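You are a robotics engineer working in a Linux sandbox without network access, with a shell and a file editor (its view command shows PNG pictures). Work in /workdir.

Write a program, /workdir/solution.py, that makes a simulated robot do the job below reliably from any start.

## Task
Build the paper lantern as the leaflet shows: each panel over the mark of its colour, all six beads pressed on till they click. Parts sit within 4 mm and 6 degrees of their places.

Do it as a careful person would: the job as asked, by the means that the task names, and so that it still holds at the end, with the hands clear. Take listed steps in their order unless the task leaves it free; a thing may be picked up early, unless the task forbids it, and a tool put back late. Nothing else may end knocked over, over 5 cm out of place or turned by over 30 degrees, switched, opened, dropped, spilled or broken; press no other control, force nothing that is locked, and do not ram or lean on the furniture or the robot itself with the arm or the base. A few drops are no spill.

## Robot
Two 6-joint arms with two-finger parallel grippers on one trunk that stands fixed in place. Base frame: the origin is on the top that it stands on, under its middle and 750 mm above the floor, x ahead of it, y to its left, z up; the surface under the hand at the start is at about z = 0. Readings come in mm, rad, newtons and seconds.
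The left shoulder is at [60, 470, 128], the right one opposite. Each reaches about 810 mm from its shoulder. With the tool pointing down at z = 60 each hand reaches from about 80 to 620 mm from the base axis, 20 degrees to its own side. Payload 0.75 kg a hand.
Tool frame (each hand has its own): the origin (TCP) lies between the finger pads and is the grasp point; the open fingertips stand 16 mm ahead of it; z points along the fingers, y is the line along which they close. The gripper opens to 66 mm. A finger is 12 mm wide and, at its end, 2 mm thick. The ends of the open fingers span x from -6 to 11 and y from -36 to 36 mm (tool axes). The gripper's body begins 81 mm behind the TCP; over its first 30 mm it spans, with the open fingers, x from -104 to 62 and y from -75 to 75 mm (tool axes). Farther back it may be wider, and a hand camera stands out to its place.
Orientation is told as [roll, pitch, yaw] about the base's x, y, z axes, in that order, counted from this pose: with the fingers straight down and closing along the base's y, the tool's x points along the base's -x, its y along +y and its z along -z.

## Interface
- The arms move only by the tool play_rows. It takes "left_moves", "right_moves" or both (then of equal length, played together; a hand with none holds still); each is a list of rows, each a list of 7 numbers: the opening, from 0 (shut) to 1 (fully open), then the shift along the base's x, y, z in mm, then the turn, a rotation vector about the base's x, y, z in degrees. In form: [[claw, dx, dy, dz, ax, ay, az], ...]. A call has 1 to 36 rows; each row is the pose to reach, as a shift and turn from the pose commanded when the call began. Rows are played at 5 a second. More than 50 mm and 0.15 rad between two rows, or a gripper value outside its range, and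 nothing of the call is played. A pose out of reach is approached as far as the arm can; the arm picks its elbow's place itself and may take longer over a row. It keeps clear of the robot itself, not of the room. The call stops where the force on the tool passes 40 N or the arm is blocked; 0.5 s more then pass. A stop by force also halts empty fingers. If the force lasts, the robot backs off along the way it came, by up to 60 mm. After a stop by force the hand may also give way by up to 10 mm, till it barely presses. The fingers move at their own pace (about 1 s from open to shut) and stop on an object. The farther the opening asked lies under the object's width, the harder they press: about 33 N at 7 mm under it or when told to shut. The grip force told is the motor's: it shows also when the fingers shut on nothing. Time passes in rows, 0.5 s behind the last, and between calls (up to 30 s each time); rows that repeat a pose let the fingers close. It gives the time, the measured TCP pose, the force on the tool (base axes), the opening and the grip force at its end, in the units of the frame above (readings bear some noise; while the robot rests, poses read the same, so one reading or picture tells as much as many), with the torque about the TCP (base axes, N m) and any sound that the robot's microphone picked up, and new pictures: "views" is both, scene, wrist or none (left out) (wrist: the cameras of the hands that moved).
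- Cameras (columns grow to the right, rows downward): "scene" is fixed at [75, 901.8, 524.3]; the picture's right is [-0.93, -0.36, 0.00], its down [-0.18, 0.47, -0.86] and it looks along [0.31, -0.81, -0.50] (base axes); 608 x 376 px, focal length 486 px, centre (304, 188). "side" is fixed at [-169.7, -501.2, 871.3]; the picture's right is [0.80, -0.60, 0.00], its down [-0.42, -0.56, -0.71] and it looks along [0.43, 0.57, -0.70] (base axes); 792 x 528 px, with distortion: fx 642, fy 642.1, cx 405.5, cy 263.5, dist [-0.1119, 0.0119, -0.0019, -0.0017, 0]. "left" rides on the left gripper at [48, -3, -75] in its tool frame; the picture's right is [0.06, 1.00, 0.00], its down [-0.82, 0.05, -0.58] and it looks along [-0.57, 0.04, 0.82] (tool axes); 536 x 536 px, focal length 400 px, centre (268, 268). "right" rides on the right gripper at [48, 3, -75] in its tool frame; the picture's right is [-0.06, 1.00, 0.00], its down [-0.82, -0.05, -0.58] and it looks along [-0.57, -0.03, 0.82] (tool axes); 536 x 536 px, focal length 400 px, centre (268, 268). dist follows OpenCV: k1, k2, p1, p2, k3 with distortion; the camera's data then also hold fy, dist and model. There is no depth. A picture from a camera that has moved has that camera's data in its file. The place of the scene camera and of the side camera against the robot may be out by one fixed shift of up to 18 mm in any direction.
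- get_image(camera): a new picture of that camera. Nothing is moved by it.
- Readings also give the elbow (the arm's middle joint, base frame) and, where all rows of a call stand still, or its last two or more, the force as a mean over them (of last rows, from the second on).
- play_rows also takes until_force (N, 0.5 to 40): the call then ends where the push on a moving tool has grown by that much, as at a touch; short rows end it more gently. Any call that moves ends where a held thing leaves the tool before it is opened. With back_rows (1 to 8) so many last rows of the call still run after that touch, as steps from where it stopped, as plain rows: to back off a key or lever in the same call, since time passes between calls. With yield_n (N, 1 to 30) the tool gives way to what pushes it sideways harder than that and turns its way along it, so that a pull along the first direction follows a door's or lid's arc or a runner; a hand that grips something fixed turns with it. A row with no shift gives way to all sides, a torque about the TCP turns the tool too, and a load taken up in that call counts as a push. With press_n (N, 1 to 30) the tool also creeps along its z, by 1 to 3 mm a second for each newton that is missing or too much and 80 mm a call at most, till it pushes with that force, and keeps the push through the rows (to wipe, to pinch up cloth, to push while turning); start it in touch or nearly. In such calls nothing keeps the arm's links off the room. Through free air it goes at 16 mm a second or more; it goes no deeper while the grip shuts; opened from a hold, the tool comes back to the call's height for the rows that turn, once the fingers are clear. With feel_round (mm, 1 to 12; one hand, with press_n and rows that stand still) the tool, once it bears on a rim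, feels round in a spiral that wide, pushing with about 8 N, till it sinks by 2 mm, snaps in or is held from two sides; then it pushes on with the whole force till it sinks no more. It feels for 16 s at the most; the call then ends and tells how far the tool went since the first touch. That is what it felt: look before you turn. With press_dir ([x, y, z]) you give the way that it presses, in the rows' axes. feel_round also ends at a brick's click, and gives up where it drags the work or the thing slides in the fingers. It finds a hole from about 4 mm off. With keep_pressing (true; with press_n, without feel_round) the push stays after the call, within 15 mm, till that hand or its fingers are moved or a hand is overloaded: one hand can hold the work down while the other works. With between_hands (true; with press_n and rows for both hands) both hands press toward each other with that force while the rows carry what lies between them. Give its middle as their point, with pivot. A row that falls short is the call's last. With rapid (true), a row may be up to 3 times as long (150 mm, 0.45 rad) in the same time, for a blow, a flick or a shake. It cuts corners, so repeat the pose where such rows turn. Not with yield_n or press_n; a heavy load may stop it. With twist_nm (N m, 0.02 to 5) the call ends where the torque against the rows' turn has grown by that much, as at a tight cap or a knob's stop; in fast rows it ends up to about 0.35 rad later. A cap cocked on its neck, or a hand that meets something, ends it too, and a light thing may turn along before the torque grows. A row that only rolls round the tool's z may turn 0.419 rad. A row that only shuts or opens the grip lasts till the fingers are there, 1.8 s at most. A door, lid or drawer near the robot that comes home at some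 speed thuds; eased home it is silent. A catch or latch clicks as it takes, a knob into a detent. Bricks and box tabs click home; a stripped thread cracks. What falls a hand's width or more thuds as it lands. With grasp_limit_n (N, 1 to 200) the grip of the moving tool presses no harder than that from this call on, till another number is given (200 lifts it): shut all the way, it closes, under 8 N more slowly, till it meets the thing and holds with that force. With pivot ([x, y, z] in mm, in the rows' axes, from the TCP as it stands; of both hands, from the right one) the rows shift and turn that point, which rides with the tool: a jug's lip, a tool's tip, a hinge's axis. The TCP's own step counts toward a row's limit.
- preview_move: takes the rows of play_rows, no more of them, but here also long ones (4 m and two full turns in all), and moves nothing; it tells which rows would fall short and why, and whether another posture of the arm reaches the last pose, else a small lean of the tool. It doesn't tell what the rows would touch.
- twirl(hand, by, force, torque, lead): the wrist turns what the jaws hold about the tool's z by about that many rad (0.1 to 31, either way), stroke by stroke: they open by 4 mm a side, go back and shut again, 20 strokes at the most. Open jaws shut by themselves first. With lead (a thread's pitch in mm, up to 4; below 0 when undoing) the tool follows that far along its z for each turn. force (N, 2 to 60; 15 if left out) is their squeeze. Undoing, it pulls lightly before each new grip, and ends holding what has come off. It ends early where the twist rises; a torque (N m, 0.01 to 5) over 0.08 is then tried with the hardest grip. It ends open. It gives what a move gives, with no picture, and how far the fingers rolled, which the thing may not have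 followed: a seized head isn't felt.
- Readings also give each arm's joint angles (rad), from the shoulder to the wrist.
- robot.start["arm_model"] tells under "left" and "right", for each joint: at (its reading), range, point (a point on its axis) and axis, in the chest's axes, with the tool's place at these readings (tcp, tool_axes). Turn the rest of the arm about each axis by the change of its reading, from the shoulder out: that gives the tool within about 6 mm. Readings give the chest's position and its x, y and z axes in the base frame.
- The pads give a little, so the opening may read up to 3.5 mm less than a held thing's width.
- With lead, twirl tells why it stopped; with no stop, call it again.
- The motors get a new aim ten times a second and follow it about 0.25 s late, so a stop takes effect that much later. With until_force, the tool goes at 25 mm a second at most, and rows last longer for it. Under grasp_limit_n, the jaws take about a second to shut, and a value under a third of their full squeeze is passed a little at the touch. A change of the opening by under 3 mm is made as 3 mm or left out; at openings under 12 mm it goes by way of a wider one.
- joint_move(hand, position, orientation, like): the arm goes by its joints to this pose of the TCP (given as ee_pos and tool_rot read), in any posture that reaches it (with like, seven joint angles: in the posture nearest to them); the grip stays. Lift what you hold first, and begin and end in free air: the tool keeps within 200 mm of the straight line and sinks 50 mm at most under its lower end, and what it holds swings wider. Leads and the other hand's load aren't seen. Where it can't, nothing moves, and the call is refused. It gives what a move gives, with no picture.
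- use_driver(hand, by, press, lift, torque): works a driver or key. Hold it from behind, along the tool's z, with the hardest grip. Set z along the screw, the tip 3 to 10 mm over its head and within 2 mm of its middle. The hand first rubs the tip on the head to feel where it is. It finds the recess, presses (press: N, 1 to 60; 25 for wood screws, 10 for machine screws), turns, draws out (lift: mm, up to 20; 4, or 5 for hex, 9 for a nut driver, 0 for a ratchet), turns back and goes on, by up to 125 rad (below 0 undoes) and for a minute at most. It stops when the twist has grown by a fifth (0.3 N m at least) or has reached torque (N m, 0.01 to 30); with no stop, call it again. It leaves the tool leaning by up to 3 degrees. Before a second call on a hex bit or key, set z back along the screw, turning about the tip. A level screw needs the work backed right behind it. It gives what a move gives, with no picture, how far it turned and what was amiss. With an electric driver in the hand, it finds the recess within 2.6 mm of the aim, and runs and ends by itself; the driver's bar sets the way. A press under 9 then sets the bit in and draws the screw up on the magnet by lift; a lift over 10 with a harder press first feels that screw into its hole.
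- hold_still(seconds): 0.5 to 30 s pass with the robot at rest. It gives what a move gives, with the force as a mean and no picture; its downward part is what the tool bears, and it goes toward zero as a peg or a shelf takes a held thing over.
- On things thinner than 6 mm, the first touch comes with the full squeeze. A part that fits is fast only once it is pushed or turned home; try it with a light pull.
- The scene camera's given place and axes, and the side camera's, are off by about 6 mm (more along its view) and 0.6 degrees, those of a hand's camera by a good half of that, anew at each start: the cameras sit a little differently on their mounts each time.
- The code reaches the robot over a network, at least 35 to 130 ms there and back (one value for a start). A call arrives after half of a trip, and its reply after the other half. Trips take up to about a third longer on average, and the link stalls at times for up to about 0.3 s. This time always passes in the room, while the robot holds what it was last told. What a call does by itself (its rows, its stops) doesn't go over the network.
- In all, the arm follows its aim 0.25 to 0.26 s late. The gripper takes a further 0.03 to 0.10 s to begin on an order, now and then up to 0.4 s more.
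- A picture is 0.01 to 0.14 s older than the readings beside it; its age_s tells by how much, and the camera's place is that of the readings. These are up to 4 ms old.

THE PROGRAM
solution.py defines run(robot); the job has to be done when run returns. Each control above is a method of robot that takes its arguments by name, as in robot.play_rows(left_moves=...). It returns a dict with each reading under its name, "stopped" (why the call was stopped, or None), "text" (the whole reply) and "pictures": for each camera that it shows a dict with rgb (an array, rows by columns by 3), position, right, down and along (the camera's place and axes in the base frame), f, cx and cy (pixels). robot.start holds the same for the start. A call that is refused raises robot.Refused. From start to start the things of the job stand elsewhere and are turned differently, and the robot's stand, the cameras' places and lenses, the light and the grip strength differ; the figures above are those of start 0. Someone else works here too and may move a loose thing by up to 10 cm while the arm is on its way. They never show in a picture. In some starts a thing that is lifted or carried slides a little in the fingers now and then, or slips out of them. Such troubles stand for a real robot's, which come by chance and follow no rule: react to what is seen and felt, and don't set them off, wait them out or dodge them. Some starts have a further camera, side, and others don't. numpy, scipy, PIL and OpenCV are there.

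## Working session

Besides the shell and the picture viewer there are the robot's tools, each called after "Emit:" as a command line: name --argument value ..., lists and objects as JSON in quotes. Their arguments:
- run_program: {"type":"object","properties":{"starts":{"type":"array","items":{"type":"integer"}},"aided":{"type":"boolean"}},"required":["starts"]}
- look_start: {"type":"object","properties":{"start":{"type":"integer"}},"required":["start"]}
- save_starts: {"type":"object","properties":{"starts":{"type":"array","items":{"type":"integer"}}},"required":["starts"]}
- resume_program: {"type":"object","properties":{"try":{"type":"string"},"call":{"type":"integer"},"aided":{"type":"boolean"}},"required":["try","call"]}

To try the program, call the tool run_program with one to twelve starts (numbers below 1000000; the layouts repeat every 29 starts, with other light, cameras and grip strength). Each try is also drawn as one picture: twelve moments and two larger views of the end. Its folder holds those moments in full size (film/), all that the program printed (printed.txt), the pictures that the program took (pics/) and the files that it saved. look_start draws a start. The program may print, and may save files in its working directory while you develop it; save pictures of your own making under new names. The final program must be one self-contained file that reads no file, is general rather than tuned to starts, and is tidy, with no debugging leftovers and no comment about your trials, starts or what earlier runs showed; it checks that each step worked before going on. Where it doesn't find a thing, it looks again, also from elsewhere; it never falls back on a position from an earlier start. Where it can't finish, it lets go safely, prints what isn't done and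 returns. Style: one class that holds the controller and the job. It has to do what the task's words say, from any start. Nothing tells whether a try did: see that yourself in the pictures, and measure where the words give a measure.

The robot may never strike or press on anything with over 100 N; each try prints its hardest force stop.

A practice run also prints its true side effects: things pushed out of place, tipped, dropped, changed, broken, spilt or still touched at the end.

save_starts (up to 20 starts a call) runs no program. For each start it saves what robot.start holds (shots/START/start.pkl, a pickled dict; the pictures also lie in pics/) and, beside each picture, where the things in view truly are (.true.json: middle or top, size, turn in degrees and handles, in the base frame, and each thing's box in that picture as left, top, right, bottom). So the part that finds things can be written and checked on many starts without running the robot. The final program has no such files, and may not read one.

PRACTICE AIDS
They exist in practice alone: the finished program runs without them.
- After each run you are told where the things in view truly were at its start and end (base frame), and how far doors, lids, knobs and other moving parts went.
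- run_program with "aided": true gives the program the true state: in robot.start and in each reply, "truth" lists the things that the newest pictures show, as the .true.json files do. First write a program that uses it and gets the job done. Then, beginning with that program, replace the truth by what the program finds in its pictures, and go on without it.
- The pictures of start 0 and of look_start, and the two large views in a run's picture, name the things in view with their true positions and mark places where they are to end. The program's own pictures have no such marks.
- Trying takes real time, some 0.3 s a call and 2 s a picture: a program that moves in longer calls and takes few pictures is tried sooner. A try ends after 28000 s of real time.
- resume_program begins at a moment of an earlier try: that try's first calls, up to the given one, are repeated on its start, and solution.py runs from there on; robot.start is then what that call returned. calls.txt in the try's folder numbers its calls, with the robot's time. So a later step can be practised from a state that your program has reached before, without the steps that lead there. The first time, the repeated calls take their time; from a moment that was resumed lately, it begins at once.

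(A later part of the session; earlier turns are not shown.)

```bash
cd /workdir; cat src/d_find.py src/e_hand.py
```

```text
    # ------------------------------------------------------------ finding the parts

    def park(self, arm):
        side = np.sign(self.shoulder(arm)[1])
        self.go(arm, tool_pose((300, 400 * side, 300), 0.0))

    def start_up(self):
        """Raises the hands and learns where their cameras ride."""
        for arm in self.arms:
            self.send(arm, [arm.command] * 2)
            self.look(arm)
        self.park(self.right)
        self.park(self.left)

    def survey_base(self):
        """Finds the base, and calibrates both arms on it."""
        for middle in ((260, 160, 20), (300, 60, 20), (300, 280, 20), (380, 160, 20)):
            if any(self.sight_base(view) for view in self.see(self.left, middle, (400, 0, 15))):
                break
        else:
            raise RuntimeError("base not found")
        self.floors["middle"] = 30.0
        looks = ((self.left, ((260, 0, 5), (250, 60, 25, 40), (250, 70, 20, -30), (300, 0, 45), (250, -60, 25, 30),
                              (260, -70, 15, -50), (210, 0, 10))),
                 (self.right, ((300, 0, 45), (330, -25, 45, 40), (330, 25, 45, -40))))
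        for arm, arm_looks in looks:
            seen = sum(self.sight_base(view) for look in arm_looks
                       for view in self.see(arm, apply(self.base.frame, 20 * UP), look))
            self.park(arm)
            if seen <= len(arm_looks) / 2:
                raise RuntimeError(f"the {arm.name} camera does not see the base")
        self.calibrated = True

    def survey_posts(self):
        """Finds the posts that stand in their cups."""
        self.forget(self.loose("post"))
        wanted = 6 - len(self.seated("post"))
        middle = np.array([430, self.base.frame[1, 3] + 265, BOARD_TOP])
        self.floors["left"] = 175.0
        views = self.see(self.left, middle + 72 * UP, (340, 0, 35), (330, 45, 35), (330, -45, 35))
        guesses = scan(views, functools.partial(outline, SHAPES["post"], spacing=8), pose(None, middle), (100, 160))
        for score, frame in guesses[:20]:
            fit = fit_pose(views, post_model, frame, (4, 2), (0.02, 0.02, 0.001, 9, 9, 3))
            posts = self.loose("post")
            if len(posts) < wanted and score + fit.share > 1.0 and all(apart(frame, post.frame) > 35 for post in posts):
                self.add_part("post", fit.frame)
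                self.forget([cup for cup in self.loose("cup") if apart(cup.frame, fit.frame) < 30])
                self.add_part("cup", pose(None, (*fit.frame[:2, 3], BOARD_TOP)))
        if len(self.loose("post")) == wanted:
            self.floors["left"] = 85.0

    def survey_board(self):
        """Finds the board and the places near it that look like the candle and the beads."""
        self.forget(self.loose("candle") + self.loose("bead"))
        self.floors["left"] = 85.0
        middle = np.array([320, self.base.frame[1, 3] + 270, 0])
        views = [view for x, y, turn in ((-70, -110, 30), (-50, 10, 0), (-70, 150, -30), (50, 100, 0), (50, -90, 0))
                 for view in self.see(self.left, middle + (x, y, 10), (330, turn, 12, 0, 0.2))]
        guesses = [scan(views, MODELS["board"][::3], yawed(turn, middle + (20, 0, 0)), (60, 80), 3.0)[0]
                   for turn in (-0.07, -0.035, 0, 0.035, 0.07)]
        fit = self.fit(self.board, views, max(guesses, key=lambda guess: guess[0])[1], (8, 4, 2),
                       (1e-4, 1e-4, 0.1, 20, 20, 0.1), MODELS["board"])
        if fit.share < 0.3:
            raise RuntimeError("board not found")
        self.board = self.board or self.add_part("board", fit.frame)
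        self.board.frame = fit.frame
        for kind, wanted, radius, height in (("candle", 1, 19, 35), ("bead", 6, 9, 14)):
            wanted -= len(self.seated(kind))
            for _, spot in spots(views, kind, middle + height * UP, (220, 260), radius, self.hidden)[:wanted]:
                self.add_part(kind, pose(None, spot - KINDS[kind].middle * UP))
        self.floors["left"] = 30.0

    def identify(self, part):
        """Looks closely at a candle or a bead for how it stands or lies; False if none is there."""
        is_bead, kind = part.kind == "bead", KINDS[part.kind]
        spot, near = apply(part.frame, kind.middle * UP), 150 if is_bead else 200
        views = self.see(self.left, spot, (near, 0, 12), (near, -60, 42), (near, 60, 42))
        if not views:
            return False
        spot = meeting(views, part.kind, spot, kind.width / 2)
        axes = tipped_axes((1.5, 10), (2.2, 8), (2.8, 3)) if is_bead else tipped_axes((0.26, 4), (1.57, 12))
        starts = [pointing(axis, spot - kind.middle * axis) for axis in axes]
        starts += [pointing(axis, spot * (1, 1, 0) + (4 + kind.middle) * UP - kind.middle * axis)
                   for axis in axes if axis[2] > 0.9]
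        fits = [self.fit(part, views, start, (12, 8, 5, 3, 2, 2), (0.3, 0.3, 0.3, 9, 9, 9)) for start in starts]
        fit = max(fits, key=lambda fit: fit.share + is_bead * 0.2 * hole_evidence(views, fit.frame))
        if is_bead and tilt_of(fit.frame) < 14:
            fit = self.fit(part, views, pose(None, fit.frame[:3, 3]), (4, 2, 2), (1e-4, 1e-4, 1e-4, 9, 9, 9))
        part.frame = pointing(fit.frame[:3, 2], fit.frame[:3, 3])
        return fit.share > 0.4

    def survey_roof(self):
        """Finds the roof with the right hand's camera."""
        arm, seen = self.right, 0
        middle = self.roof.frame[:3, 3] if self.roof else np.array([225, self.base.frame[1, 3] - 310, BOARD_TOP])
        for look in ((380, 0, 12), (270, 0, 5), (270, 60, 20, 40), (270, -50, 25, -30), (270, -60, 15, 40),
                     (280, 10, 40)):
            if any(self.sight_roof(view, middle) for view in self.see(arm, middle + ROOF_THICK * UP, look)):
                middle, seen = self.roof.frame[:3, 3], seen + 1
        if seen < 3:
            raise RuntimeError("roof not found")

    def survey_panels(self):
        """Finds the panels that stand in their racks."""
        self.forget(self.loose("panel") + self.loose("rack"))
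        middle = np.array([428, self.base.frame[1, 3] - 290, BOARD_TOP])
        views = self.see(self.right, middle + 140 * UP, (250, 0, 25), (250, -45, 30), (250, 40, 30), (200, 0, 10))
        for frame, colour in find_panels(views, middle, (100, 140)):
            known = [panel for panel in self.parts if panel.kind == "panel"]
            if sum(panel.colour == colour for panel in known) < 2 and all(apart(frame, panel.frame) > 35
                                                                          for panel in known):
                self.add_part("panel", frame, colour)
                self.add_part("rack", frame)
        for panel in self.loose("panel"):
            panel.frame = self.fit(panel, views, None, (4, 2), (0.03, 0.03, 0.1, 4, 4, 1)).frame
        self.floors["right"] = 60.0 if len(self.loose("panel") + self.seated("panel")) == 6 else 175.0

    # ------------------------------------------------------------ choosing grasps

    def fitness(self, arm, frames, part):
        """How good these poses of the open hand are: their room, of which the body wants more than the
        fingertips, less a little for a twisted wrist. Also gives their postures, the last first."""
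        room, path, spread = np.inf, [None], KINDS[part.kind].spread
        for frame in frames:
            q = self.posture(arm, frame, path[-1]) if frame[2, 2] < -0.2 else None
            if q is None:
                return -np.inf, None
            room = np.minimum(room, self.room(arm, self.balls(arm, q, spread, False), (part,)))
            if room.min() < 1:
                return -np.inf, None
            path.append(q)
        room -= np.r_[np.clip(-hand_balls(round(spread))[:, 2] / 10, 0, 8), np.full(8, 8)]
        return -3 * np.log(np.exp(-room / 3).sum() + 0.02) - abs(q[3]) - abs(q[5]), path[:0:-1]

    def ranked(self, arm, part, options, poses):
        """Yields the fitness and the option for those whose poses the hand can take, the best first."""
        rated = [(*self.fitness(arm, poses(option), part), option) for option in options]
        for score, path, option in sorted(rated, key=lambda item: -item[0]):
            if path and self.allowed(arm, path, KINDS[part.kind].spread):
                yield score, option

    def best_seat(self, arm, part, hold, seats):
        """The fitness and the pose of the best of these seats for a part that is held so."""
        above = KINDS[part.kind].above
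        rises = np.linspace(0, above, int(above / 20) + 1)
        return next(self.ranked(arm, part, seats, lambda seat: [raised(seat @ inverse(hold), rise) for rise in rises]),
                    (-np.inf, None))

    def plan(self, arm, part, holds, seats):
        """The fitness and the pose, in the part's frame, of the best grasp that fits one of the seats.

        holds are pairs of a cost and the grasps that have it."""
        def approach(grasp):
            frames = [backed(part.frame @ grasp, back) for back in (0, 20, 50)]
            return frames + [raised(frames[-1], 50)]

        best_score, best = -np.inf, None
        for cost, grasps in sorted(holds, key=lambda item: item[0]):
            if 8 - cost < best_score:
                break
            grasps = self.ranked(arm, part, grasps, approach)
            for score, grasp in itertools.islice(grasps, 3):
                if score - cost < best_score:
                    break
                if seats is not None:
                    score = min(score, self.best_seat(arm, part, inverse(grasp), seats)[0])
                if score - cost > best_score:
                    best_score, best = score - cost, grasp
        return best_score, best

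    # ------------------------------------------------------------ taking and placing

    def take(self, arm, part, grasp, hover, lift):
        """Looks at the part once more, grips it and lifts it."""
        if grasp is None:
            raise RuntimeError(f"no room to take the {part.kind}")
        kind = KINDS[part.kind]
        arm.claw = kind.spread / OPENING
        self.go(arm, backed(part.frame @ grasp, hover))
        fit = self.locate(part, [self.look(arm)], (0.02, 0.02, 0.01, 6, 6, 0.5))
        if fit.share < 0.3:
            raise RuntimeError(f"the {part.kind} is not where it was")
        part.frame = fit.frame
        self.close_on(arm, part, part.frame @ grasp)
        self.slide(arm, raised(self.tool(arm), lift), step=10.0)

    def close_on(self, arm, part, tool):
        """Brings the open fingers around a part and grips it."""
        self.settle(arm, backed(tool, 16), tool[:3, 2], within=1.1)
        arrived = self.slide(arm, tool, step=6.0, touching=True) and apart(self.tool(arm), tool) < 6
        if not arrived or abs(self.grip(arm, 0) + 1.5 - KINDS[part.kind].width) > 3.5:
            self.grip(arm, KINDS[part.kind].spread)
            self.slide(arm, backed(tool, 45))
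            raise RuntimeError(f"the fingers missed the {part.kind}")
        miss = apply(inverse(tool), self.tool(arm)[:3, 3])
        arm.held, arm.hold = part, shifted(inverse(tool) @ part.frame, -miss * (1, 0, 1))

    def check_hold(self, arm, views):
        """Measures how the part sits in the fingers, between which it may have slid."""
        fit = self.locate(arm.held, views, (0.03, 0.06, 0.03, 4, 1, 4), backed(self.tool(arm), -12))
        arm.hold, arm.held.frame = inverse(self.tool(arm)) @ fit.frame, fit.frame

    def register(self, view):
        """How far the lantern lies in this view from where it is thought to be."""
        landmark = (self.seated("roof") or [self.base])[0]
        pixels = view["f"] / apart(view["cam"], landmark.frame)
        fit = self.fit(landmark, [view], None, (max(4 * pixels, 5), max(2 * pixels, 3), 3, 2),
                       (1e-4, 1e-4, 0.01, 3, 3, 0.7))
        if fit.looked > 35 and fit.share < 0.28:
            raise RuntimeError("the lantern is not where it was")
        return fit.frame @ inverse(landmark.frame) if fit.good > 20 else np.eye(4)

    def aim(self, arm, *looks):
        """Measures where the lantern and the held part are, with these looks of the other hand too."""
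        target = raised(arm.held.frame, -70 if arm.held is self.roof else 0)[:3, 3]
        others, own = self.see(self.other(arm), target, *looks), self.look(arm)
        self.move_lantern(self.register(own) @ self.base.frame)
        for view in others:
            view["cam"] = inverse(self.register(view)) @ view["cam"]
        self.check_hold(arm, [own] + others)

    def lower(self, arm, seat):
        """Lowers what is held to its seat; False if it catches."""
        tool, engage = seat @ inverse(arm.hold), KINDS[arm.held.kind].engage
        self.settle(arm, raised(tool, engage + 4), -UP, arm.hold[:3, 3], within=0.8)
        for height in sorted({max(engage - 8, -1.5), -1.5}, reverse=True):
            moved = self.slide(arm, raised(tool, height), step=5.0, touching=True)
            if not moved or arm.held.frame[2, 3] - seat[2, 3] > max(height, 0) + 4:
                self.slide(arm, raised(tool, engage + 15))
                return False
        return True

    def put(self, arm, seats, *looks):
        """Sets what is held on the best of these seats on the base, and gives that seat."""
        part, kind = arm.held, KINDS[arm.held.kind]
        seat = self.best_seat(arm, part, arm.hold, self.on_base(seats))[1]
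        if seat is None:
            raise RuntimeError(f"no room to place the {part.kind}")
        self.go(arm, raised(seat @ inverse(arm.hold), kind.above))
        if kind.above > kind.engage + 40:
            self.slide(arm, raised(seat @ inverse(arm.hold), kind.engage + 25))
        seat = inverse(self.base.frame) @ seat
        for _ in range(3):
            self.aim(arm, *looks)
            if self.lower(arm, self.base.frame @ seat):
                return seat
        self.slide(arm, raised(self.base.frame @ seat @ inverse(arm.hold), kind.above))
        raise RuntimeError(f"the {part.kind} does not go on")

    def push(self, arm, force, width=None):
        """Presses straight down with this force, sets the fingers to the width if given, and lets up again."""
        torque = self.chain(arm, arm.q)[1][3:].T @ -UP
        rest = arm.q + arm.sag
        self.send(arm, [rest + torque * force * share / STIFFNESS + np.sign(torque) * BAND * min(1, 3 * share)
                        for share in (0.2, 0.4, 0.6, 0.8, 1, 1, 1)])
        if width:
            self.grip(arm, width)
        self.send(arm, self.swing(arm, arm.command, arm.q + arm.sag, 10.0) + [arm.q + arm.sag])
        arm.lead = np.zeros(6)

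    def release(self, arm, part, way):
        """Opens the fingers and draws them off the part."""
        tool, arm.held = self.tool(arm), None
        if arm.opening < KINDS[part.kind].spread - 3:
            self.grip(arm, KINDS[part.kind].spread)
        self.slide(arm, shifted(tool, way), step=12.0)

    def leave(self, arm, seat):
        """Lets go of a part that is on its seat."""
        part = arm.held
        part.seat, part.frame = seat, self.base.frame @ seat
        if part.kind == "bead":
            self.let_bead_go(arm)
        self.release(arm, part, max(55, KINDS[part.kind].above) * UP)
        self.verify(arm, part)

    def let_bead_go(self, arm):
        """Opens the fingers while they press down, until the bead stays behind when they rise."""
        bead, arm.held = arm.held, None
        for _ in range(4):
            self.push(arm, 12, 24)
            self.grip(arm, 30)
            tool, search = self.tool(arm), ((16, 10, 6, 3, 2), (0.01, 0.01, 0.01, 4, 4, 0.3))
            frame = self.fit(bead, [self.look(arm)], None, *search).frame
            self.slide(arm, raised(tool, 12), step=5.0)
            view = self.look(arm)
            stayed, came = (self.fit(bead, [view], shift @ frame, *search).share
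                            for shift in (np.eye(4), self.tool(arm) @ inverse(tool)))
            if stayed > came:
                return
            self.slide(arm, tool, step=5.0, touching=True)
            self.grip(arm, 0)
        self.push(arm, 20, 40)

    def verify(self, arm, part):
        """Looks whether a part is on its seat, if need be from two more sides; if not, it is forgotten."""
        views = [self.look(arm)]
        for looks in ((), ((220, -45, 35), (220, 45, 35))):
            views += self.see(arm, apply(part.frame, SHAPES[part.kind][-1][:, 2].max() * UP), *looks)
            fit = self.locate(part, views, (0.02, 0.02, 0.02, 3, 3, 2))
            if fit.share > 0.3 and apart(fit.frame, part.frame) < 5:
                return
        self.forget([part])
        raise RuntimeError(f"the {part.kind} is not on its seat")

    # ------------------------------------------------------------ parts that lie awkwardly

    def spare_seats(self, part, lying):
        """Poses for a part at the clearest place on the board; lying, it can be stood up from there."""
        places = apply(self.board.frame, list(itertools.product(range(-125, 126, 25), range(-80, 81, 20), [BOARD_TOP])))
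        room = np.min([distance(other.shape, other.frame, places + 12 * UP) for other in self.parts
                       if other is not part and other is not self.board], 0)
        reach = np.linalg.norm(places[:, :2] - self.shoulder(self.left)[:2], axis=1)
        place, kind = places[np.argmax(np.minimum(room, 70) - np.abs(reach - 320) / 6)], KINDS[part.kind]
        if not lying:
            return [yawed(turn, place) for turn in ALL_ROUND]
        tipped = pose(rotation((0, np.pi / 2, 0)), (-kind.middle, 0, kind.width / 2))
        again = backed(tool_pose(kind.middle * UP, 0, np.radians(50)), 12)
        seats = self.ranked(self.left, part, [yawed(turn, place) @ tipped for turn in ALL_ROUND],
                            lambda seat: [backed(seat @ again, back) for back in (0, 50)])
        return [seat @ yawed(roll) for _, seat in itertools.islice(seats, 6) for roll in ALL_ROUND]

    def set_down(self, arm, seats):
        """Puts what is held on the board and lets go."""
        part = arm.held
        seat = self.best_seat(arm, part, arm.hold, seats)[1]
        if seat is None:
            raise RuntimeError(f"no room to set the {part.kind} down")
        self.go(arm, raised(seat @ inverse(arm.hold), 35))
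        self.check_hold(arm, [self.look(arm)])
        tool = seat @ inverse(arm.hold)
        self.settle(arm, raised(tool, 10), -UP, within=2.5)
        self.slide(arm, raised(tool, -2), step=4.0, touching=True)
        part.frame = seat
        self.release(arm, part, -45 * tool[:3, 2])

    def rearrange(self, part):
        """Moves a bead or the candle to a clear place: upright if that can be done at once, else lying."""
        kind = KINDS[part.kind]
        middle, depth = kind.middle * UP, 12.5 if part.kind == "bead" else 6
        across = [(abs(lean) / 20, all_round(backed(tool_pose(middle, 0, np.radians(lean)), depth)))
                  for lean in range(-130, 131, 10)]
        as_upright = inverse(part.frame) @ pose(None, apply(part.frame, middle) - middle)
        anyhow = [(8 + cost, [as_upright @ backed(grasp, 2) for grasp in grasps])
                  for cost, grasps in across if part.kind == "bead" and cost < 3]
        for lying in (False, True):
            seats = self.spare_seats(part, lying)
            grasp = self.plan(self.left, part, across + anyhow * lying, seats)[1]
            if grasp is not None:
                break
        self.take(self.left, part, grasp, 45, 35)
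        self.set_down(self.left, seats)

    def take_upright(self, part, holds, seats, hover):
        """Takes a bead or the candle for one of the seats, after rearranging it if need be."""
        for _ in range(5):
            if not self.identify(part):
                raise RuntimeError(f"the {part.kind} is not where it was")
            score, grasp = self.plan(self.left, part, holds, seats) if tilt_of(part.frame) < 25 else (-np.inf, None)
            if grasp is not None:
                return self.take(self.left, part, grasp, hover, 35)
            self.rearrange(part)
        raise RuntimeError(f"the {part.kind} does not stand up")
```

```bash
cd /workdir; cat src/f_job.py src/z_tail.py; cat lg.sh
```

```text
    # ------------------------------------------------------------ the steps

    def on_base(self, seats):
        return [self.base.frame @ seat for seat in seats]

    def vacant(self, kind, places):
        """Of these places on the base, the one without such a part that is farthest from the left shoulder."""
        taken = [part.seat[:2, 3] for part in self.seated(kind)]
        places = [place for place in places if all(np.linalg.norm(place[:2] - spot) > 25 for spot in taken)]
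        return max(places, key=lambda place: np.linalg.norm(apply(self.base.frame, place) - self.shoulder(self.left)))

    def find(self, kind, survey, colour=None):
        """The loose part of a kind that is nearest to the base, or another after a failure; looks if none is known."""
        for look in (False, True):
            if look:
                survey()
            parts = [part for part in self.loose(kind) if part.colour == colour]
            if parts:
                return sorted(parts, key=lambda part: apart(part.frame, self.base.frame))[self.failures // 2 % len(parts)]
        raise RuntimeError(f"no {kind} found")

    def set_post(self):
        arm = self.left
        hole = self.vacant("post", [POST_CIRCLE * level(k * np.pi / 3) + HOLE_FLOOR * UP for k in range(6)])
        seats = [yawed(turn, hole) for turn in ALL_ROUND]
        if not arm.held:
            post = self.find("post", self.survey_posts)
            holds = [(lean / 2, all_round(tool_pose(136 * UP, 0, np.radians(lean)))) for lean in (0, 10, 20)]
            self.take(arm, post, self.plan(arm, post, holds, self.on_base(seats))[1], 60, 45)
        self.leave(arm, self.put(arm, seats))

    def set_candle(self):
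        arm = self.left
        seats = [yawed(turn, BASE_TOP * UP) for turn in np.radians(np.arange(0, 360, 5))]
        if not arm.held:
            holds = [(cost, all_round(tool_pose(46 * UP, 0, np.radians(lean))))
                     for cost, lean in ((0, 22), (1, 30), (2, -15))]
            self.take_upright(self.find("candle", self.survey_board), holds, self.on_base(seats), 60)
        self.leave(arm, self.put(arm, seats))

    def set_roof(self):
        seats = [yawed(k * np.pi / 3, (HOLE_FLOOR + POST_SHOULDER) * UP) for k in range(6)]
        if not self.left.held and not self.right.held:
            self.park(self.left)
            self.survey_roof()
            self.survey_panels()
            self.park(self.right)
            holds = [(lean / 4, all_round(tool_pose(37 * UP, 0, np.radians(lean)))) for lean in range(0, 70, 10)]
            plans = [(*self.plan(arm, self.roof, holds, self.on_base(seats)), arm) for arm in self.arms]
            _, grasp, arm = max(plans, key=lambda plan: plan[0])
            self.take(arm, self.roof, grasp, 70, 40)
        arm = self.left if self.left.held else self.right
        self.leave(arm, self.put(arm, seats, (350, -20, 55), (350, 25, 55)))
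        self.park(self.right)
        views = self.see(self.left, self.roof.frame[:3, 3], (230, -40, 25), (230, 40, 25))
        fit = self.fit(self.roof, views, None, (7, 4, 2), (0.05, 0.05, 0.02, 3, 3, 9))
        self.roof.seat, self.roof.frame = inverse(self.base.frame) @ fit.frame, fit.frame

    def set_bead(self):
        arm = self.left
        pin = self.vacant("bead", [apply(self.roof.seat, POST_CIRCLE * level(k * np.pi / 3) + ROOF_THICK * UP)
                                   for k in range(6)])
        seats = [yawed(turn, pin) for turn in ALL_ROUND]
        if not arm.held:
            holds = [(abs(lean) / 4, all_round(backed(tool_pose(5 * UP, 0, np.radians(lean)), 16)))
                     for lean in (0, 10, 20, -10, -20)]
            self.take_upright(self.find("bead", self.survey_board), holds, self.on_base(seats), 45)
        self.heard = ""
        seat = self.put(arm, seats)
        bead, clicked = arm.held, self.press_home(arm, (14, 20, 26, 32))
        self.leave(arm, seat)
        for _ in range(3):
            clicked = clicked or self.thumb(arm, bead)
        if not clicked:
            self.unclicked += 1

    def press_home(self, arm, forces):
        """Presses harder and harder till a click is heard; False if none is."""
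        for force in forces:
            if "snap" not in self.heard:
                self.push(arm, force)
        return "snap" in self.heard

    def thumb(self, arm, bead):
        """Presses on top of a bead with the shut fingertips; whether it has clicked."""
        fit = self.locate(bead, [self.look(arm)], (0.01, 0.01, 0.01, 4, 4, 1))
        tool = backed(pose(self.tool(arm)[:3, :3], apply(fit.frame, 19 * UP)), 16)
        self.grip(arm, 0)
        self.settle(arm, raised(tool, 6), -UP, 16 * UP)
        self.slide(arm, raised(tool, -1), step=3.0, touching=True)
        clicked = self.press_home(arm, (20, 30, 38, 46))
        self.slide(arm, raised(tool, 40))
        self.grip(arm, KINDS["bead"].spread)
        return clicked

    def set_panel(self):
        colour = ("red", "yellow", "green")[len(self.seated("panel")) // 2]
        place = self.vacant("panel", [SLOT_APOTHEM * level(side_angle(side)) for side in range(6)
                                      if self.colours[side] == colour])
        if not self.left.held:
            self.park(self.left)
            if not self.right.held:
                self.take_panel(colour)
            self.hand_over()
        self.insert_panel(np.arctan2(place[1], place[0]))

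    # ------------------------------------------------------------ panels

    @staticmethod
    def tab_grasp(offset, lean, roll):
        """A hand on a panel's tab, this far along it and leaning out over the nearer end."""
        return backed(tool_pose((0, offset, 143), -np.sign(offset) * np.pi / 2, np.radians(lean), roll), 16)

    def take_panel(self, colour):
        """Takes a panel of this colour with the right hand, by one end of its tab."""
        self.find("panel", self.survey_panels, colour)
        plans = [(*self.plan(self.right, panel, [(abs(lean - 50), [yawed(turn) @ self.tab_grasp(-21, lean, np.pi)])
                                                 for lean in (50, 58, 44)], None), panel, turn)
                 for panel in self.loose("panel") for turn in (0, np.pi) if panel.colour == colour]
        _, grasp, panel, turn = max(plans, key=lambda plan: plan[0])
        panel.frame = panel.frame @ yawed(turn)
        self.take(self.right, panel, None if grasp is None else yawed(turn) @ grasp, 50, 40)

    def hand_over(self):
        """Passes the panel from the right hand to the left."""
        giver, taker, panel = self.right, self.left, self.right.held
        grasp, best, best_score = self.tab_grasp(12, 15, 0.0), None, -np.inf
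        for x, y, z, turn, roll in itertools.product((150, 200, 250), (-110, -60, -10, 40), (290, 330),
                                                     (-0.4, -0.2, 0, 0.2, 0.4), (0, -0.3, -0.6)):
            frame = yawed(turn, (x, y, z)) @ pose(rotation((roll, 0, 0))) @ pose(None, -145 * UP)
            postures = [self.posture(giver, frame @ inverse(giver.hold), spare=2.0),
                        self.posture(taker, frame @ grasp, spare=2.0)]
            if all(q is not None for q in postures):
                room = min(self.clearances(giver, postures[0]).min(),
                           self.room(taker, self.balls(taker, postures[1])).min(), 35)
                score = room + 10 * min(q[2] for q in postures) - 5 * sum(abs(q[3]) for q in postures)
                if score > best_score:
                    best, best_score = frame, score
        if best is None:
            raise RuntimeError("no room to pass the panel over")
        self.go(giver, best @ inverse(giver.hold))
        taker.claw = KINDS["panel"].spread / OPENING
        self.go(taker, backed(panel.frame @ grasp, 55))
        fit = self.locate(panel, [self.look(taker)], (0.04, 0.02, 0.02, 4, 4, 3))
        if fit.share < 0.3:
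            raise RuntimeError("the left camera does not see the panel")
        giver.hold, panel.frame = inverse(self.tool(giver)) @ fit.frame, fit.frame
        self.close_on(taker, panel, fit.frame @ grasp)
        self.release(giver, panel, -60 * self.tool(giver)[:3, 2])

    def way_in(self, angle, flip, lean):
        """A panel's poses from over a slot to its seat: a corner first, and leaning out of its plane at first."""
        slot = (self.roof.frame @ yawed(angle - np.round(yaw_of(self.roof.seat) * 3 / np.pi) * np.pi / 3)
                @ yawed(flip, (SLOT_APOTHEM, 0, ROOF_THICK)))
        return [slot @ pose(rotation((0, np.radians(lean) * max(1 - depth / 90, 0), 0)))
                @ pose(rotation((-np.radians(tip), 0, 0)), (0, along, -depth))
                for depth, along, tip in ((-42, -2.5, 6), (-18, -2.5, 6), (-9, -2.5, 6), (0, -2.5, 6), (0, 1.5, 6),
                                          (7, 1, 5), (16, 0, 2), (40, 0, 0), (65, 0, 0), (90, 0, 0), (120, 0, 0),
                                          (137, 0, 0))]

    def glide(self, arm, frames, step):
        """Takes what is held through these poses, in touch with things; False if it stays behind."""
        path = [arm.q]
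        for frame in frames:
            more = self.line(arm, frame @ inverse(arm.hold), path[-1], step)
            if more is None:
                raise RuntimeError("out of reach")
            path += more
        return self.follow(arm, path[1:], touching=True) and arm.held.frame[2, 3] - frames[-1][2, 3] < 4.5

    def insert_panel(self, angle):
        """Slides the panel down through the roof's slot at this angle into the base's."""
        arm, panel = self.left, self.left.held
        scores = {(flip, lean): self.fitness(arm, [frame @ inverse(arm.hold) for frame in way[:1] + way[6:-1]],
                                             panel)[0] - abs(lean) / 3
                  for flip in (0, np.pi) for lean in range(-16, 17, 4) for way in [self.way_in(angle, flip, lean)]}
        manner = max(scores, key=scores.get)
        self.go(arm, self.way_in(angle, *manner)[0] @ inverse(arm.hold))
        for _ in range(3):
            self.slide(arm, self.way_in(angle, *manner)[1] @ inverse(arm.hold))
            self.aim(arm, (300, 0, 55))
            way = self.way_in(angle, *manner)
            self.settle(arm, way[2] @ inverse(arm.hold), -way[2][:3, 2], arm.hold[:3, 3], within=0.8)
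            if self.glide(arm, way[3:7], 2.5):
                break
        else:
            self.slide(arm, way[0] @ inverse(arm.hold))
            raise RuntimeError("the panel does not enter the roof")
        self.glide(arm, way[7:-1], 10.0)
        for across in (0, 3, -3, 6, -6):
            if self.glide(arm, [way[-2] @ pose(None, (across, 0, 0)), way[-1] @ pose(None, (across, 0, 0))], 5.0):
                return self.leave(arm, inverse(self.base.frame) @ way[-1])
        self.glide(arm, way[-3::-1], 10.0)
        raise RuntimeError("the panel does not enter the base")

    # ------------------------------------------------------------ the job

    def missing(self):
        """The steps of the leaflet that are not done yet, in their order."""
        steps = (("post", 6, self.set_post), ("candle", 1, self.set_candle), ("roof", 1, self.set_roof),
                 ("bead", 6, self.set_bead), ("panel", 6, self.set_panel))
        return [(kind, step) for kind, count, step in steps if len(self.seated(kind)) < count]

    def recover(self, kind):
        """After a failed step: raises the hands, and doubts where the parts of that kind and the base are."""
        for arm in self.arms:
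            if arm.held and arm.opening < KINDS[arm.held.kind].width - 7:
                arm.held = None
            if self.tool(arm)[2, 3] < 220:
                path = self.line(arm, raised(self.tool(arm), 60))
                if path and self.clearances(arm, path[-1])[0] > 10:
                    self.follow(arm, path)
        kept = (self.left.held, self.right.held, self.roof)
        self.forget([part for part in self.loose(kind) if all(part is not other for other in kept)])
        if self.calibrated:
            seen = any(self.sight_base(view) for arm in self.arms for slant in (55, 20)
                       for view in self.see(arm, apply(self.base.frame, 20 * UP), (330, 0, slant)))
            self.park(self.right)
            if not seen:
                raise RuntimeError("base not found")

    def build(self):
        while self.missing() and self.failures < 6:
            kind, step = self.missing()[0]
            try:
                if self.failures:
                    self.recover(kind)
                if not self.calibrated:
                    self.start_up()
                    self.survey_base()
                step()
                self.failures = 0
            except (RuntimeError, self.robot.Refused) as trouble:
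                self.failures += 1
                self.report(trouble)
        for arm in self.arms:
            self.park(arm)
        print("Not done:" if self.missing() else "The lantern is built.", *(kind for kind, _ in self.missing()))

    def report(self, trouble):
        print("Trouble:", trouble)


def run(robot):
    LanternBuilder(robot).build()
#!/bin/bash
# lg.sh RUN FROM TO [exclude-regex]
awk -v a=$2 -v b=$3 '{n=$1; if(n=="EVT") n=$2; gsub(/\[/,"",n); if(n+0>=a && n+0<=b) print}' /workdir/runs/$1/dbg.txt | grep -v "${4:-CHECKPOINT}" | sed 's/ t[0-9]* v/ v/; s/  */ /g' | cut -c1-${W:-125}
```

```bash
cd /workdir; cat src/b_vision.py
```

```text
# ---------------------------------------------------------------- edge models
# A model is an array with one row a point: place, outward normal, normal of its face, tint.

def edge_points(places, outward, face, tint):
    places = np.asarray(places, float)
    return np.hstack([places] + [np.broadcast_to(part, places.shape)
                                 for part in (outward, face, TINT[tint])])


def placed(model, frame):
    rot = frame[:3, :3].T
    return np.hstack([apply(frame, model[:, :3]), model[:, 3:6] @ rot, model[:, 6:9] @ rot,
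                      model[:, 9:]])


def circle_edge(centre, radius, count, tint, outward=1, face=UP):
    spokes = np.array([level(a) for a in np.arange(count) * 2 * np.pi / count])
    return edge_points(centre + radius * spokes, outward * spokes, face, tint)


def box_edge(centre, along, across, corner, tint, spacing=5.0):
    """The outline of a rectangle with the two half sides given, leaving out its corners."""
    face = unit(np.cross(along, across))
    sides = []
    for side, other in ((along, across), (across, along)):
        half = max(np.linalg.norm(side) - corner, 0.0)
        steps = np.linspace(-half, half, int(2 * half / spacing) + 2)[:, None] * unit(np.array(side))
        for sign in (1, -1):
            out = sign * np.array(other, float)
            sides.append(edge_points(centre + steps + out, unit(out), face, tint))
    return np.vstack(sides)


def hexagon_edge(height):
    rim = [(84.9, y, height) for y in np.linspace(-42, 42, 12)]
    return edge_points(rim, (1, 0, 0), UP, "any")


def outline(shape, eye, spacing=3.0, tint="any"):
    """The model of the outline that a shape shows to an eye."""
    ahead = unit(shape[0].mean(0) - eye)
    across = np.linalg.svd(ahead[None])[2][1:]

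    def flat(points):
        return (1000 * (points - eye) @ across.T / ((points - eye) @ ahead)[:, None]).astype(np.float32)

    rims = [piece[cv2.convexHull(flat(piece), returnPoints=False)[:, 0]] for piece in shape]
    parts = []
    for k, rim in enumerate(rims):
        sides = np.roll(rim, -1, axis=0) - rim
        ends = np.cumsum(np.linalg.norm(np.cross(sides, unit(rim - eye)), axis=1) + 1e-9)
        steps = np.arange(spacing / 2, ends[-1], spacing)
        side = np.searchsorted(ends, steps)
        share = 1 - (ends[side] - steps) / np.diff(np.r_[0, ends])[side]
        places = rim[side] + sides[side] * share[:, None]
        face = unit(eye - places)
        outward = unit(np.cross(sides[side], face))
        outward *= np.sign(((places - rim.mean(0)) * outward).sum(1))[:, None]
        shown = np.ones(len(places), bool)
        for other in rims[:k] + rims[k + 1:]:
            shown &= ~within(flat(other), flat(places + 0.5 * outward))
        parts.append(edge_points(places, outward, face, tint)[shown])
    return np.vstack(parts)


def within(polygon, points, margin=0.0):
    """Which points lie in a convex polygon, or within the margin of it."""
    sides = np.roll(polygon, -1, axis=0) - polygon
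    inward = unit(sides[:, ::-1] * (1, -1))
    inward *= np.sign(((polygon.mean(0) - polygon) * inward).sum(1))[:, None]
    return (points @ inward.T - (polygon * inward).sum(1) >= -margin).all(1)


def post_model(eye):
    """The outlines of the post and its pin, densest at their ends."""
    body, pin = outline(SHAPES["post"], eye, 0.7), outline(SHAPES["post"][1:], eye, 0.7)
    model = np.vstack([body[body[:, 2] < 143.6], pin[(pin[:, 2] > 144) | (eye[2] > 150)]])
    at_end = np.abs(model[:, 2:3] - (0, POST_SHOULDER, 162)).min(1) < 2.5
    return np.vstack([model[at_end | (np.arange(len(model)) % 5 == 0)], circle_edge(164 * UP, 1.3, 10, "any")])


def bead_model(eye):
    return outline(SHAPES["bead"], eye, 1.0, "gold")


def candle_model(eye):
    flame = outline(SHAPES["candle"][1:], eye, 1.5, "gold")
    return np.vstack([outline(SHAPES["candle"][:1], eye, 2.5), flame[(flame[:, 2] > 50) | (eye[2] > 90)],
                      circle_edge(49.6 * UP, 15.8, 30, "dark")])


def panel_model(colour, eye):
    """The outline, the top of the tab and the frame that is printed on the faces."""
    ink = "green" if colour == "red" else "red"
    face = (np.sign(eye[0]) * 2.5, 0, 69.5)
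    frame = [box_edge(face, (0, np.sign(eye[0]) * (26 + side), 0), (0, 0, 55 + side), 3, ink, 6) for side in (1, -1)]
    frame[1][:, 3:6] *= -1
    return np.vstack([outline(SHAPES["panel"], eye, 4), box_edge(151.8 * UP, (5.8, 0, 0), (0, 27.8, 0), 2, "any", 3),
                      *frame])


def side_angle(side):
    return np.pi / 6 + side * np.pi / 3


def base_marks(colours):
    return np.vstack([placed(box_edge((53, 0, BASE_TOP), (8.15, 0, 0), (0, 22.2, 0), 5, colour),
                             yawed(side_angle(side))) for side, colour in enumerate(colours)])


@functools.lru_cache
def base_model(colours):
    parts = [base_marks(colours), circle_edge((0, 0, 39.6), 24.2, 36, "yellow")]
    for side, colour in enumerate(colours):
        wall = [box_edge((85.2, 0, 19.8), (0, 25.3, 0), (0, 0, 7.45), 3, colour),
                box_edge((72.3, 0, BASE_TOP), (5.55, 0, 0), (0, 31.25, 0), 4, "dark", 7),
                hexagon_edge(BASE_TOP)]
        parts.append(placed(np.vstack(wall), yawed(side_angle(side))))
        parts.append(circle_edge(POST_CIRCLE * level(side * np.pi / 3) + BASE_TOP * UP, 7.9, 16, "dark"))
    return np.vstack(parts)


def frame_model(colours, posts, eye):
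    """The base with the posts that stand in it at these poses."""
    shown = [placed(outline(SHAPES["post"], apply(inverse(post), eye), 5), post) for post in posts]
    return np.vstack([base_model(tuple(colours))] + [model[model[:, 2] > BASE_TOP + 2] for model in shown])


def roof_circles():
    return np.vstack([circle_edge(ROOF_THICK * UP, 53.7, 48, "yellow"),
                      circle_edge(ROOF_THICK * UP, 45.7, 48, "yellow", -1)])


def roof_model():
    parts = [roof_circles()]
    for side in range(6):
        wall = [box_edge((SLOT_APOTHEM, 0, ROOF_THICK), (4.35, 0, 0), (0, 31.3, 0), 3, "dark", 5),
                hexagon_edge(ROOF_THICK)]
        parts.append(placed(np.vstack(wall), yawed(side_angle(side))))
        parts.append(circle_edge(POST_CIRCLE * level(side * np.pi / 3) + ROOF_THICK * UP, 3.5, 8, "dark"))
    return np.vstack(parts)


MODELS = {"post": post_model, "candle": candle_model, "bead": bead_model, "roof": roof_model(),
          "board": box_edge(BOARD_TOP * UP, (155, 0, 0), (0, 110, 0), 14, "any", 8)}


# ---------------------------------------------------------------- pictures
# A view is a dict: rgb, soft (smoothed), cam (the camera's pose), f, middle (pixel), hand, q.

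def project(view, points):
    local = apply(inverse(view["cam"]), points)
    return local[..., :2] / np.maximum(local[..., 2:], 1e-3) * view["f"] + view["middle"]


def sight(view, pixels):
    """Unit lines of sight through these pixels."""
    flat = (np.asarray(pixels, float) - view["middle"]) / view["f"]
    return unit(np.concatenate([flat, np.ones_like(flat[..., :1])], -1) @ view["cam"][:3, :3].T)


def on_level(view, pixels, height):
    rays, eye = sight(view, pixels), view["cam"][:3, 3]
    return eye + rays * (height - eye[2]) / np.minimum(rays[..., 2:], -1e-3)


def sample(image, pixels):
    pixels = pixels.astype(np.float32)
    return cv2.remap(image, pixels[..., 0], pixels[..., 1], cv2.INTER_LINEAR,
                     borderMode=cv2.BORDER_REPLICATE)


def in_sight(view, pixels):
    """Which pixels lie in the picture and clear of the fingers."""
    columns, rows = np.moveaxis(np.clip(pixels + 0.5, 0, np.array(view["free"].shape[::-1]) - 1).astype(int), -1, 0)
    return view["free"][rows, columns] > 0


def find_edges(view, model, reach):
    """Looks across each visible model point for its edge, up to reach pixels away.

    Gives the points that were looked for, the edges' normals in the picture, how far along these
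    the edges lie, and which were found."""
    facing = (unit(view["cam"][:3, 3] - model[:, :3]) * model[:, 6:9]).sum(1) > 0.22
    model = model[facing & in_sight(view, project(view, model[:, :3]))]
    if not len(model):
        return np.zeros((0, 3)), np.zeros((0, 2)), np.zeros(0), np.zeros(0, bool)
    points, tint = model[:, :3], model[:, 9:]
    pixels = project(view, points)
    along = unit(project(view, points + 0.1 * np.cross(model[:, 6:9], model[:, 3:6])) - pixels)
    normal = along[:, ::-1] * (1, -1)
    normal *= np.sign(((project(view, points + 0.1 * model[:, 3:6]) - pixels) * normal).sum(1))[:, None]
    steps = np.arange(-reach - 1.5, reach + 1.6, 0.5)
    across = pixels[:, None] + steps[:, None] * normal[:, None]
    profile = sum(sample(view["soft"], across + k * along[:, None]) for k in (-1, 0, 1)) / 3
    change = profile[:, :-2] - profile[:, 2:]
    slope = np.where(tint.any(1)[:, None], (change * tint[:, None]).sum(2),
                     0.6 * np.linalg.norm(change, axis=2))
    steps = steps[1:-1]
    best = (slope * np.exp(-0.5 * (steps / reach) ** 2))[:, 1:-1].argmax(1) + 1
    before, peak, after = (slope[np.arange(len(best)), best + k] for k in (-1, 0, 1))
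    offset = steps[best] + 0.5 * np.clip(0.5 * (before - after)
                                         / np.minimum(before - 2 * peak + after, -1e-6), -1, 1)
    return points, normal, offset, (peak > 4) & (peak >= before) & (peak >= after)


def fit_pose(views, shape, frame, reaches, slack, hidden=None, about=None):
    """Fits a part's pose to the edges in the views, each of which may be a little off the others.

    slack says how far each of turn and shift may be from the pose given (about another frame, if given);
    hidden(view, points) marks covered points. Gives the pose, how many points were looked for, how many
    and what share of them fit, and the information."""
    first, drifts = frame, np.zeros((len(views), 2))
    play = [0.5 * view["f"] / np.linalg.norm(view["cam"][:3, 3] - frame[:3, 3]) for view in views]
    prior = np.diag(1 / np.square(np.r_[slack, np.repeat(play, 2) * (1 if len(views) > 1 else 1e-3)]))
    if about is not None:
        change = np.kron(np.eye(2), about[:3, :3].T) @ lever(about[:3, 3], frame[:3, 3])
        prior[:6, :6] = change.T @ prior[:6, :6] @ change
    for reach in reaches:
        rows, offsets, looked = [], [], 0
        for k, view in enumerate(views):
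            model = seen_from(view, shape, frame)
            if hidden:
                model = model[~hidden(view, model[:, :3])]
            points, normal, offset, found = find_edges({**view, "middle": view["middle"] + drifts[k]},
                                                       model, reach)
            looked += len(points)
            points, normal = points[found], normal[found]
            local = apply(inverse(view["cam"]), points)
            pull = np.c_[normal, -(normal * local[:, :2]).sum(1) / local[:, 2]] * view["f"] / local[:, 2:]
            pull = pull @ view["cam"][:3, :3].T
            rows.append(np.c_[np.cross(points - frame[:3, 3], pull), pull,
                              np.kron(np.eye(len(views))[k], normal)])
            offsets.append(offset[found])
        rows, offsets, step = np.vstack(rows), np.concatenate(offsets), np.zeros(len(prior))
        for scale in (reach, reach / 2, reach / 4, reach / 5, reach / 5):
            weight = 1 / (1 + ((offsets - rows @ step) / scale) ** 2) / max(1.0, reach / 2) ** 2
            information = rows.T @ (rows * weight[:, None])
            step = np.linalg.solve(information + prior, rows.T @ (weight * offsets)
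                                   - prior @ np.r_[gap(first, frame), drifts.ravel()])
        frame, drifts = nudged(frame, step[:6]), drifts + step[6:].reshape(-1, 2)
    good = np.exp(-np.square((offsets - rows @ step) / max(0.9, 0.7 * np.mean(play)))).sum()
    return Record(frame=frame, looked=looked, good=good, share=good / max(looked, 1), information=information[:6, :6])


def edge_maps(view):
    """For eight directions, how surely an edge runs across that direction near each pixel."""
    if "edges" not in view:
        dx, dy = (cv2.Sobel(view["soft"], -1, *order, scale=1 / 8) for order in ((1, 0), (0, 1)))
        maps = []
        for x, y, _ in map(level, np.arange(8) * np.pi / 8):
            rise = np.linalg.norm(x * dx + y * dy, axis=2) - 2 * np.linalg.norm(y * dx - x * dy, axis=2)
            maps.append(cv2.dilate(np.clip(rise / 10, 0, 1).astype(np.float32), np.ones((3, 3))))
        view["edges"] = np.where(view["free"] > 0, np.array(maps), np.nan)
    return view["edges"]


def seen_from(view, shape, frame):
    """The model in its place; shape is a model, or gives one for an eye in the part's frame."""
    return placed(shape(apply(inverse(frame), view["cam"][:3, 3])) if callable(shape) else shape, frame)


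def match(views, shape, frame, shifts):
    """How well the views show a model's edges at each of these small shifts from a pose."""
    scores = []
    for view in views:
        model = seen_from(view, shape, frame)
        points = model[:, :3]
        along = project(view, points + 0.1 * np.cross(model[:, 6:9], model[:, 3:6])) - project(view, points)
        bins = np.round(np.arctan2(along[:, 0], -along[:, 1]) * 8 / np.pi).astype(int) % 8
        maps = edge_maps(view)
        pixels = np.clip(project(view, points + shifts[:, None]) + 0.5, 0, maps.shape[1] - 1).astype(int)
        found = maps[bins, pixels[..., 1], pixels[..., 0]]
        scores.append((np.nansum(found, 1), np.isfinite(found).sum(1), np.full(len(shifts), len(points))))
    total, seen, count = np.sum(scores, 0)
    return total / np.maximum(seen, 0.6 * count)


def scan(views, shape, frame, extent, step=2.0):
    """The poses within the (x, y) extent of a pose at which a shape matches, the best first."""
    tile = np.arange(-20, 20, step)
    tile = np.array([(x, y, 0) for x in tile for y in tile])
    found = []
    for x, y in itertools.product(*(np.arange(-reach + 20, reach + 20, 40) for reach in extent)):
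        middle = shifted(frame, (x, y, 0))
        scores = match(views, shape, middle, tile)
        for _ in range(2):
            best = scores.argmax()
            found.append((scores[best], shifted(middle, tile[best])))
            scores[np.linalg.norm(tile - tile[best], axis=1) < 14] = 0
    return sorted(found, key=lambda item: -item[0])


def colour_masks(view):
    hue, saturation, value = cv2.split(cv2.cvtColor(view["soft"] / 255, cv2.COLOR_RGB2HSV))
    return {"yellow": (hue > 42) & (hue < 75) & (saturation > 0.3) & (value > 0.55),
            "green": (hue > 100) & (hue < 175) & (saturation > 0.22) & (value > 0.3),
            "red": (np.abs(wrap(hue, 360)) < 16) & (saturation > 0.45) & (value > 0.55)}


def find_base(view):
    """Guesses at the base's pose and its marks' colours from patches of the marks' size."""
    patches = []
    for colour, mask in colour_masks(view).items():
        mask = cv2.morphologyEx(mask.astype(np.uint8), cv2.MORPH_OPEN, np.ones((3, 3)))
        for outline in cv2.findContours(mask, cv2.RETR_LIST, cv2.CHAIN_APPROX_NONE)[0]:
            flat = on_level(view, outline[:, 0], BASE_TOP)[:, :2].astype(np.float32)
            centre, size, turn = cv2.minAreaRect(flat)
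            if 30 < max(size) < 56 and 10 < min(size) < 24:
                patches.append((colour, np.array(centre), np.radians(turn + 90 * (size[0] > size[1]))))
    guesses = []
    for (_, centre, across), flip in itertools.product(patches, (0, np.pi)):
        marks = np.array([53 * level(across + flip + k * np.pi / 3)[:2] for k in range(6)])
        pairs = [(k, patch) for k in range(6) for patch in patches
                 if np.linalg.norm(centre - marks[0] + marks[k] - patch[1]) < 14]
        colours = {k % 3: patch[0] for k, patch in pairs}
        if len(set(colours.values())) == 2 and len(colours) == 2:
            colours[3 - sum(colours)] = ({"red", "yellow", "green"} - set(colours.values())).pop()
        if len(pairs) >= 3 and len(set(colours.values())) == 3:
            middle = np.mean([patch[1] - marks[k] for k, patch in pairs], 0)
            guesses.append((len(pairs), yawed(across + flip - np.pi / 6, (*middle, 0)),
                            tuple(colours[k % 3] for k in range(6))))
    return [guess[1:] for guess in sorted(guesses, key=lambda guess: -guess[0])[:3]]


def find_roof(view, middle, extent):
    """Guesses at the roof's pose: its circles give the place, its slots the turn."""
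    guesses = []
    for _, frame in scan([view], roof_circles()[::2], pose(None, middle), extent, 2.5)[:3]:
        turns = [frame @ yawed(angle) for angle in np.radians(np.arange(0, 60, 2))]
        guesses.append(max(turns, key=lambda turn: match([view], roof_model(), turn, np.zeros((1, 3)))[0]))
    return guesses


def find_panels(views, middle, extent):
    """Guesses at the poses and colours of upright panels, from the tops of their tabs."""
    top = box_edge(152 * UP, (6, 0, 0), (0, 28, 0), 2, "any", 6)
    found = [item for turn in np.radians(np.arange(0, 180, 5)) for item in scan(views, top, yawed(turn, middle), extent)]
    masks, guesses = [colour_masks(view) for view in views], []
    for _, frame in sorted(found, key=lambda item: -item[0])[:120]:
        places = apply(frame, [(0, y, 152) for y in range(-24, 25, 6)])
        shares = {colour: np.mean([sample(mask[colour].astype(np.float32), project(view, places)[None])
                                   for view, mask in zip(views, masks)]) for colour in masks[0]}
        colour = max(shares, key=shares.get)
        if shares[colour] > 0.3 and all(apart(frame, guess[0]) > 8 for guess in guesses):
            guesses.append((frame, colour))
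    return guesses[:14]


def likeness(view, kind):
    """How much each pixel has the gold of a bead or the white of the candle."""
    hue, saturation, value = cv2.split(cv2.cvtColor(view["soft"] / 255, cv2.COLOR_RGB2HSV))
    if kind == "bead":
        return (np.clip((saturation - 0.55) / 0.25, 0, 1) * np.clip((value - 0.2) / 0.2, 0, 1)
                * (np.abs(hue - 40) < 20)).astype(np.float32)
    return np.clip((0.3 - saturation) / 0.12, 0, 1) * np.clip((value - 0.55) / 0.3, 0, 1)


def spots(views, kind, middle, extent, radius, hidden):
    """Places level with middle that have the kind's colour over the radius and not around, the best first."""
    grid = np.stack(np.meshgrid(*(np.arange(-reach, reach, radius / 6) for reach in extent), [0]), -1)
    grid = grid[:, :, 0] + middle
    spread = np.hypot(*np.mgrid[-12:13, -12:13])
    scores = []
    for view in views:
        pixels = project(view, grid)
        shown = in_sight(view, pixels)
        shown[shown] = ~hidden(view, grid[shown])
        shown, means = shown.astype(np.float32), []
        for ring in (spread < 5.5, (spread > 8.5) & (spread < 12)):
            total, weight = (cv2.filter2D(layer, -1, (ring / ring.sum()).astype(np.float32))
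                             for layer in (sample(likeness(view, kind), pixels) * shown, shown))
            means.append(np.where(weight > 0.5, total / np.maximum(weight, 0.5), np.nan))
        scores.append(means[0] - means[1])
    score = np.nansum(scores, 0) / (np.isfinite(scores).sum(0) + 0.3)
    peaks = (score == cv2.dilate(score, np.ones((13, 13)))) & (score > 0.15)
    return sorted(zip(score[peaks], grid[peaks]), key=lambda spot: -spot[0])


def hole_evidence(views, frame):
    """From -1 to 1: whether a bead's hole is dark in the views that should show it."""
    votes = []
    for view in views:
        if unit(frame[:3, 3] - view["cam"][:3, 3]) @ frame[:3, 2] > 0.45:
            places = np.vstack([UP, circle_edge((0, 0, 0), 6, 12, "any")[:, :3]])
            red = sample(view["soft"], project(view, apply(frame, places))[None])[0, :, 0]
            votes.append(np.clip((0.55 - red[0] / np.median(red[1:])) / 0.15, -1, 1))
    return np.mean(votes) if votes else 0.0


def meeting(views, kind, spot, radius):
    """Where the lines of sight to a patch of the kind's colour near the spot meet."""
    normal = np.diag([1e-3, 1e-3, 0.03])
    pull = normal @ spot
    for view in views:
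        found = spots([view], kind, spot, (4 * radius, 4 * radius), radius, lambda _, grid: grid[:, 2] < 0)
        for _, place in [item for item in found if np.linalg.norm(item[1] - spot) < 1.7 * radius][:1]:
            ray = unit(place - view["cam"][:3, 3])
            across = np.eye(3) - np.outer(ray, ray)
            normal, pull = normal + across, pull + across @ place
    return np.linalg.solve(normal, pull)


def tipped_axes(*tilts):
    """Up, and for each (tilt, count) so many directions all round at that tilt."""
    return [UP] + [np.cos(tilt) * UP + np.sin(tilt) * level(k * 2 * np.pi / count)
                   for tilt, count in tilts for k in range(count)]
```

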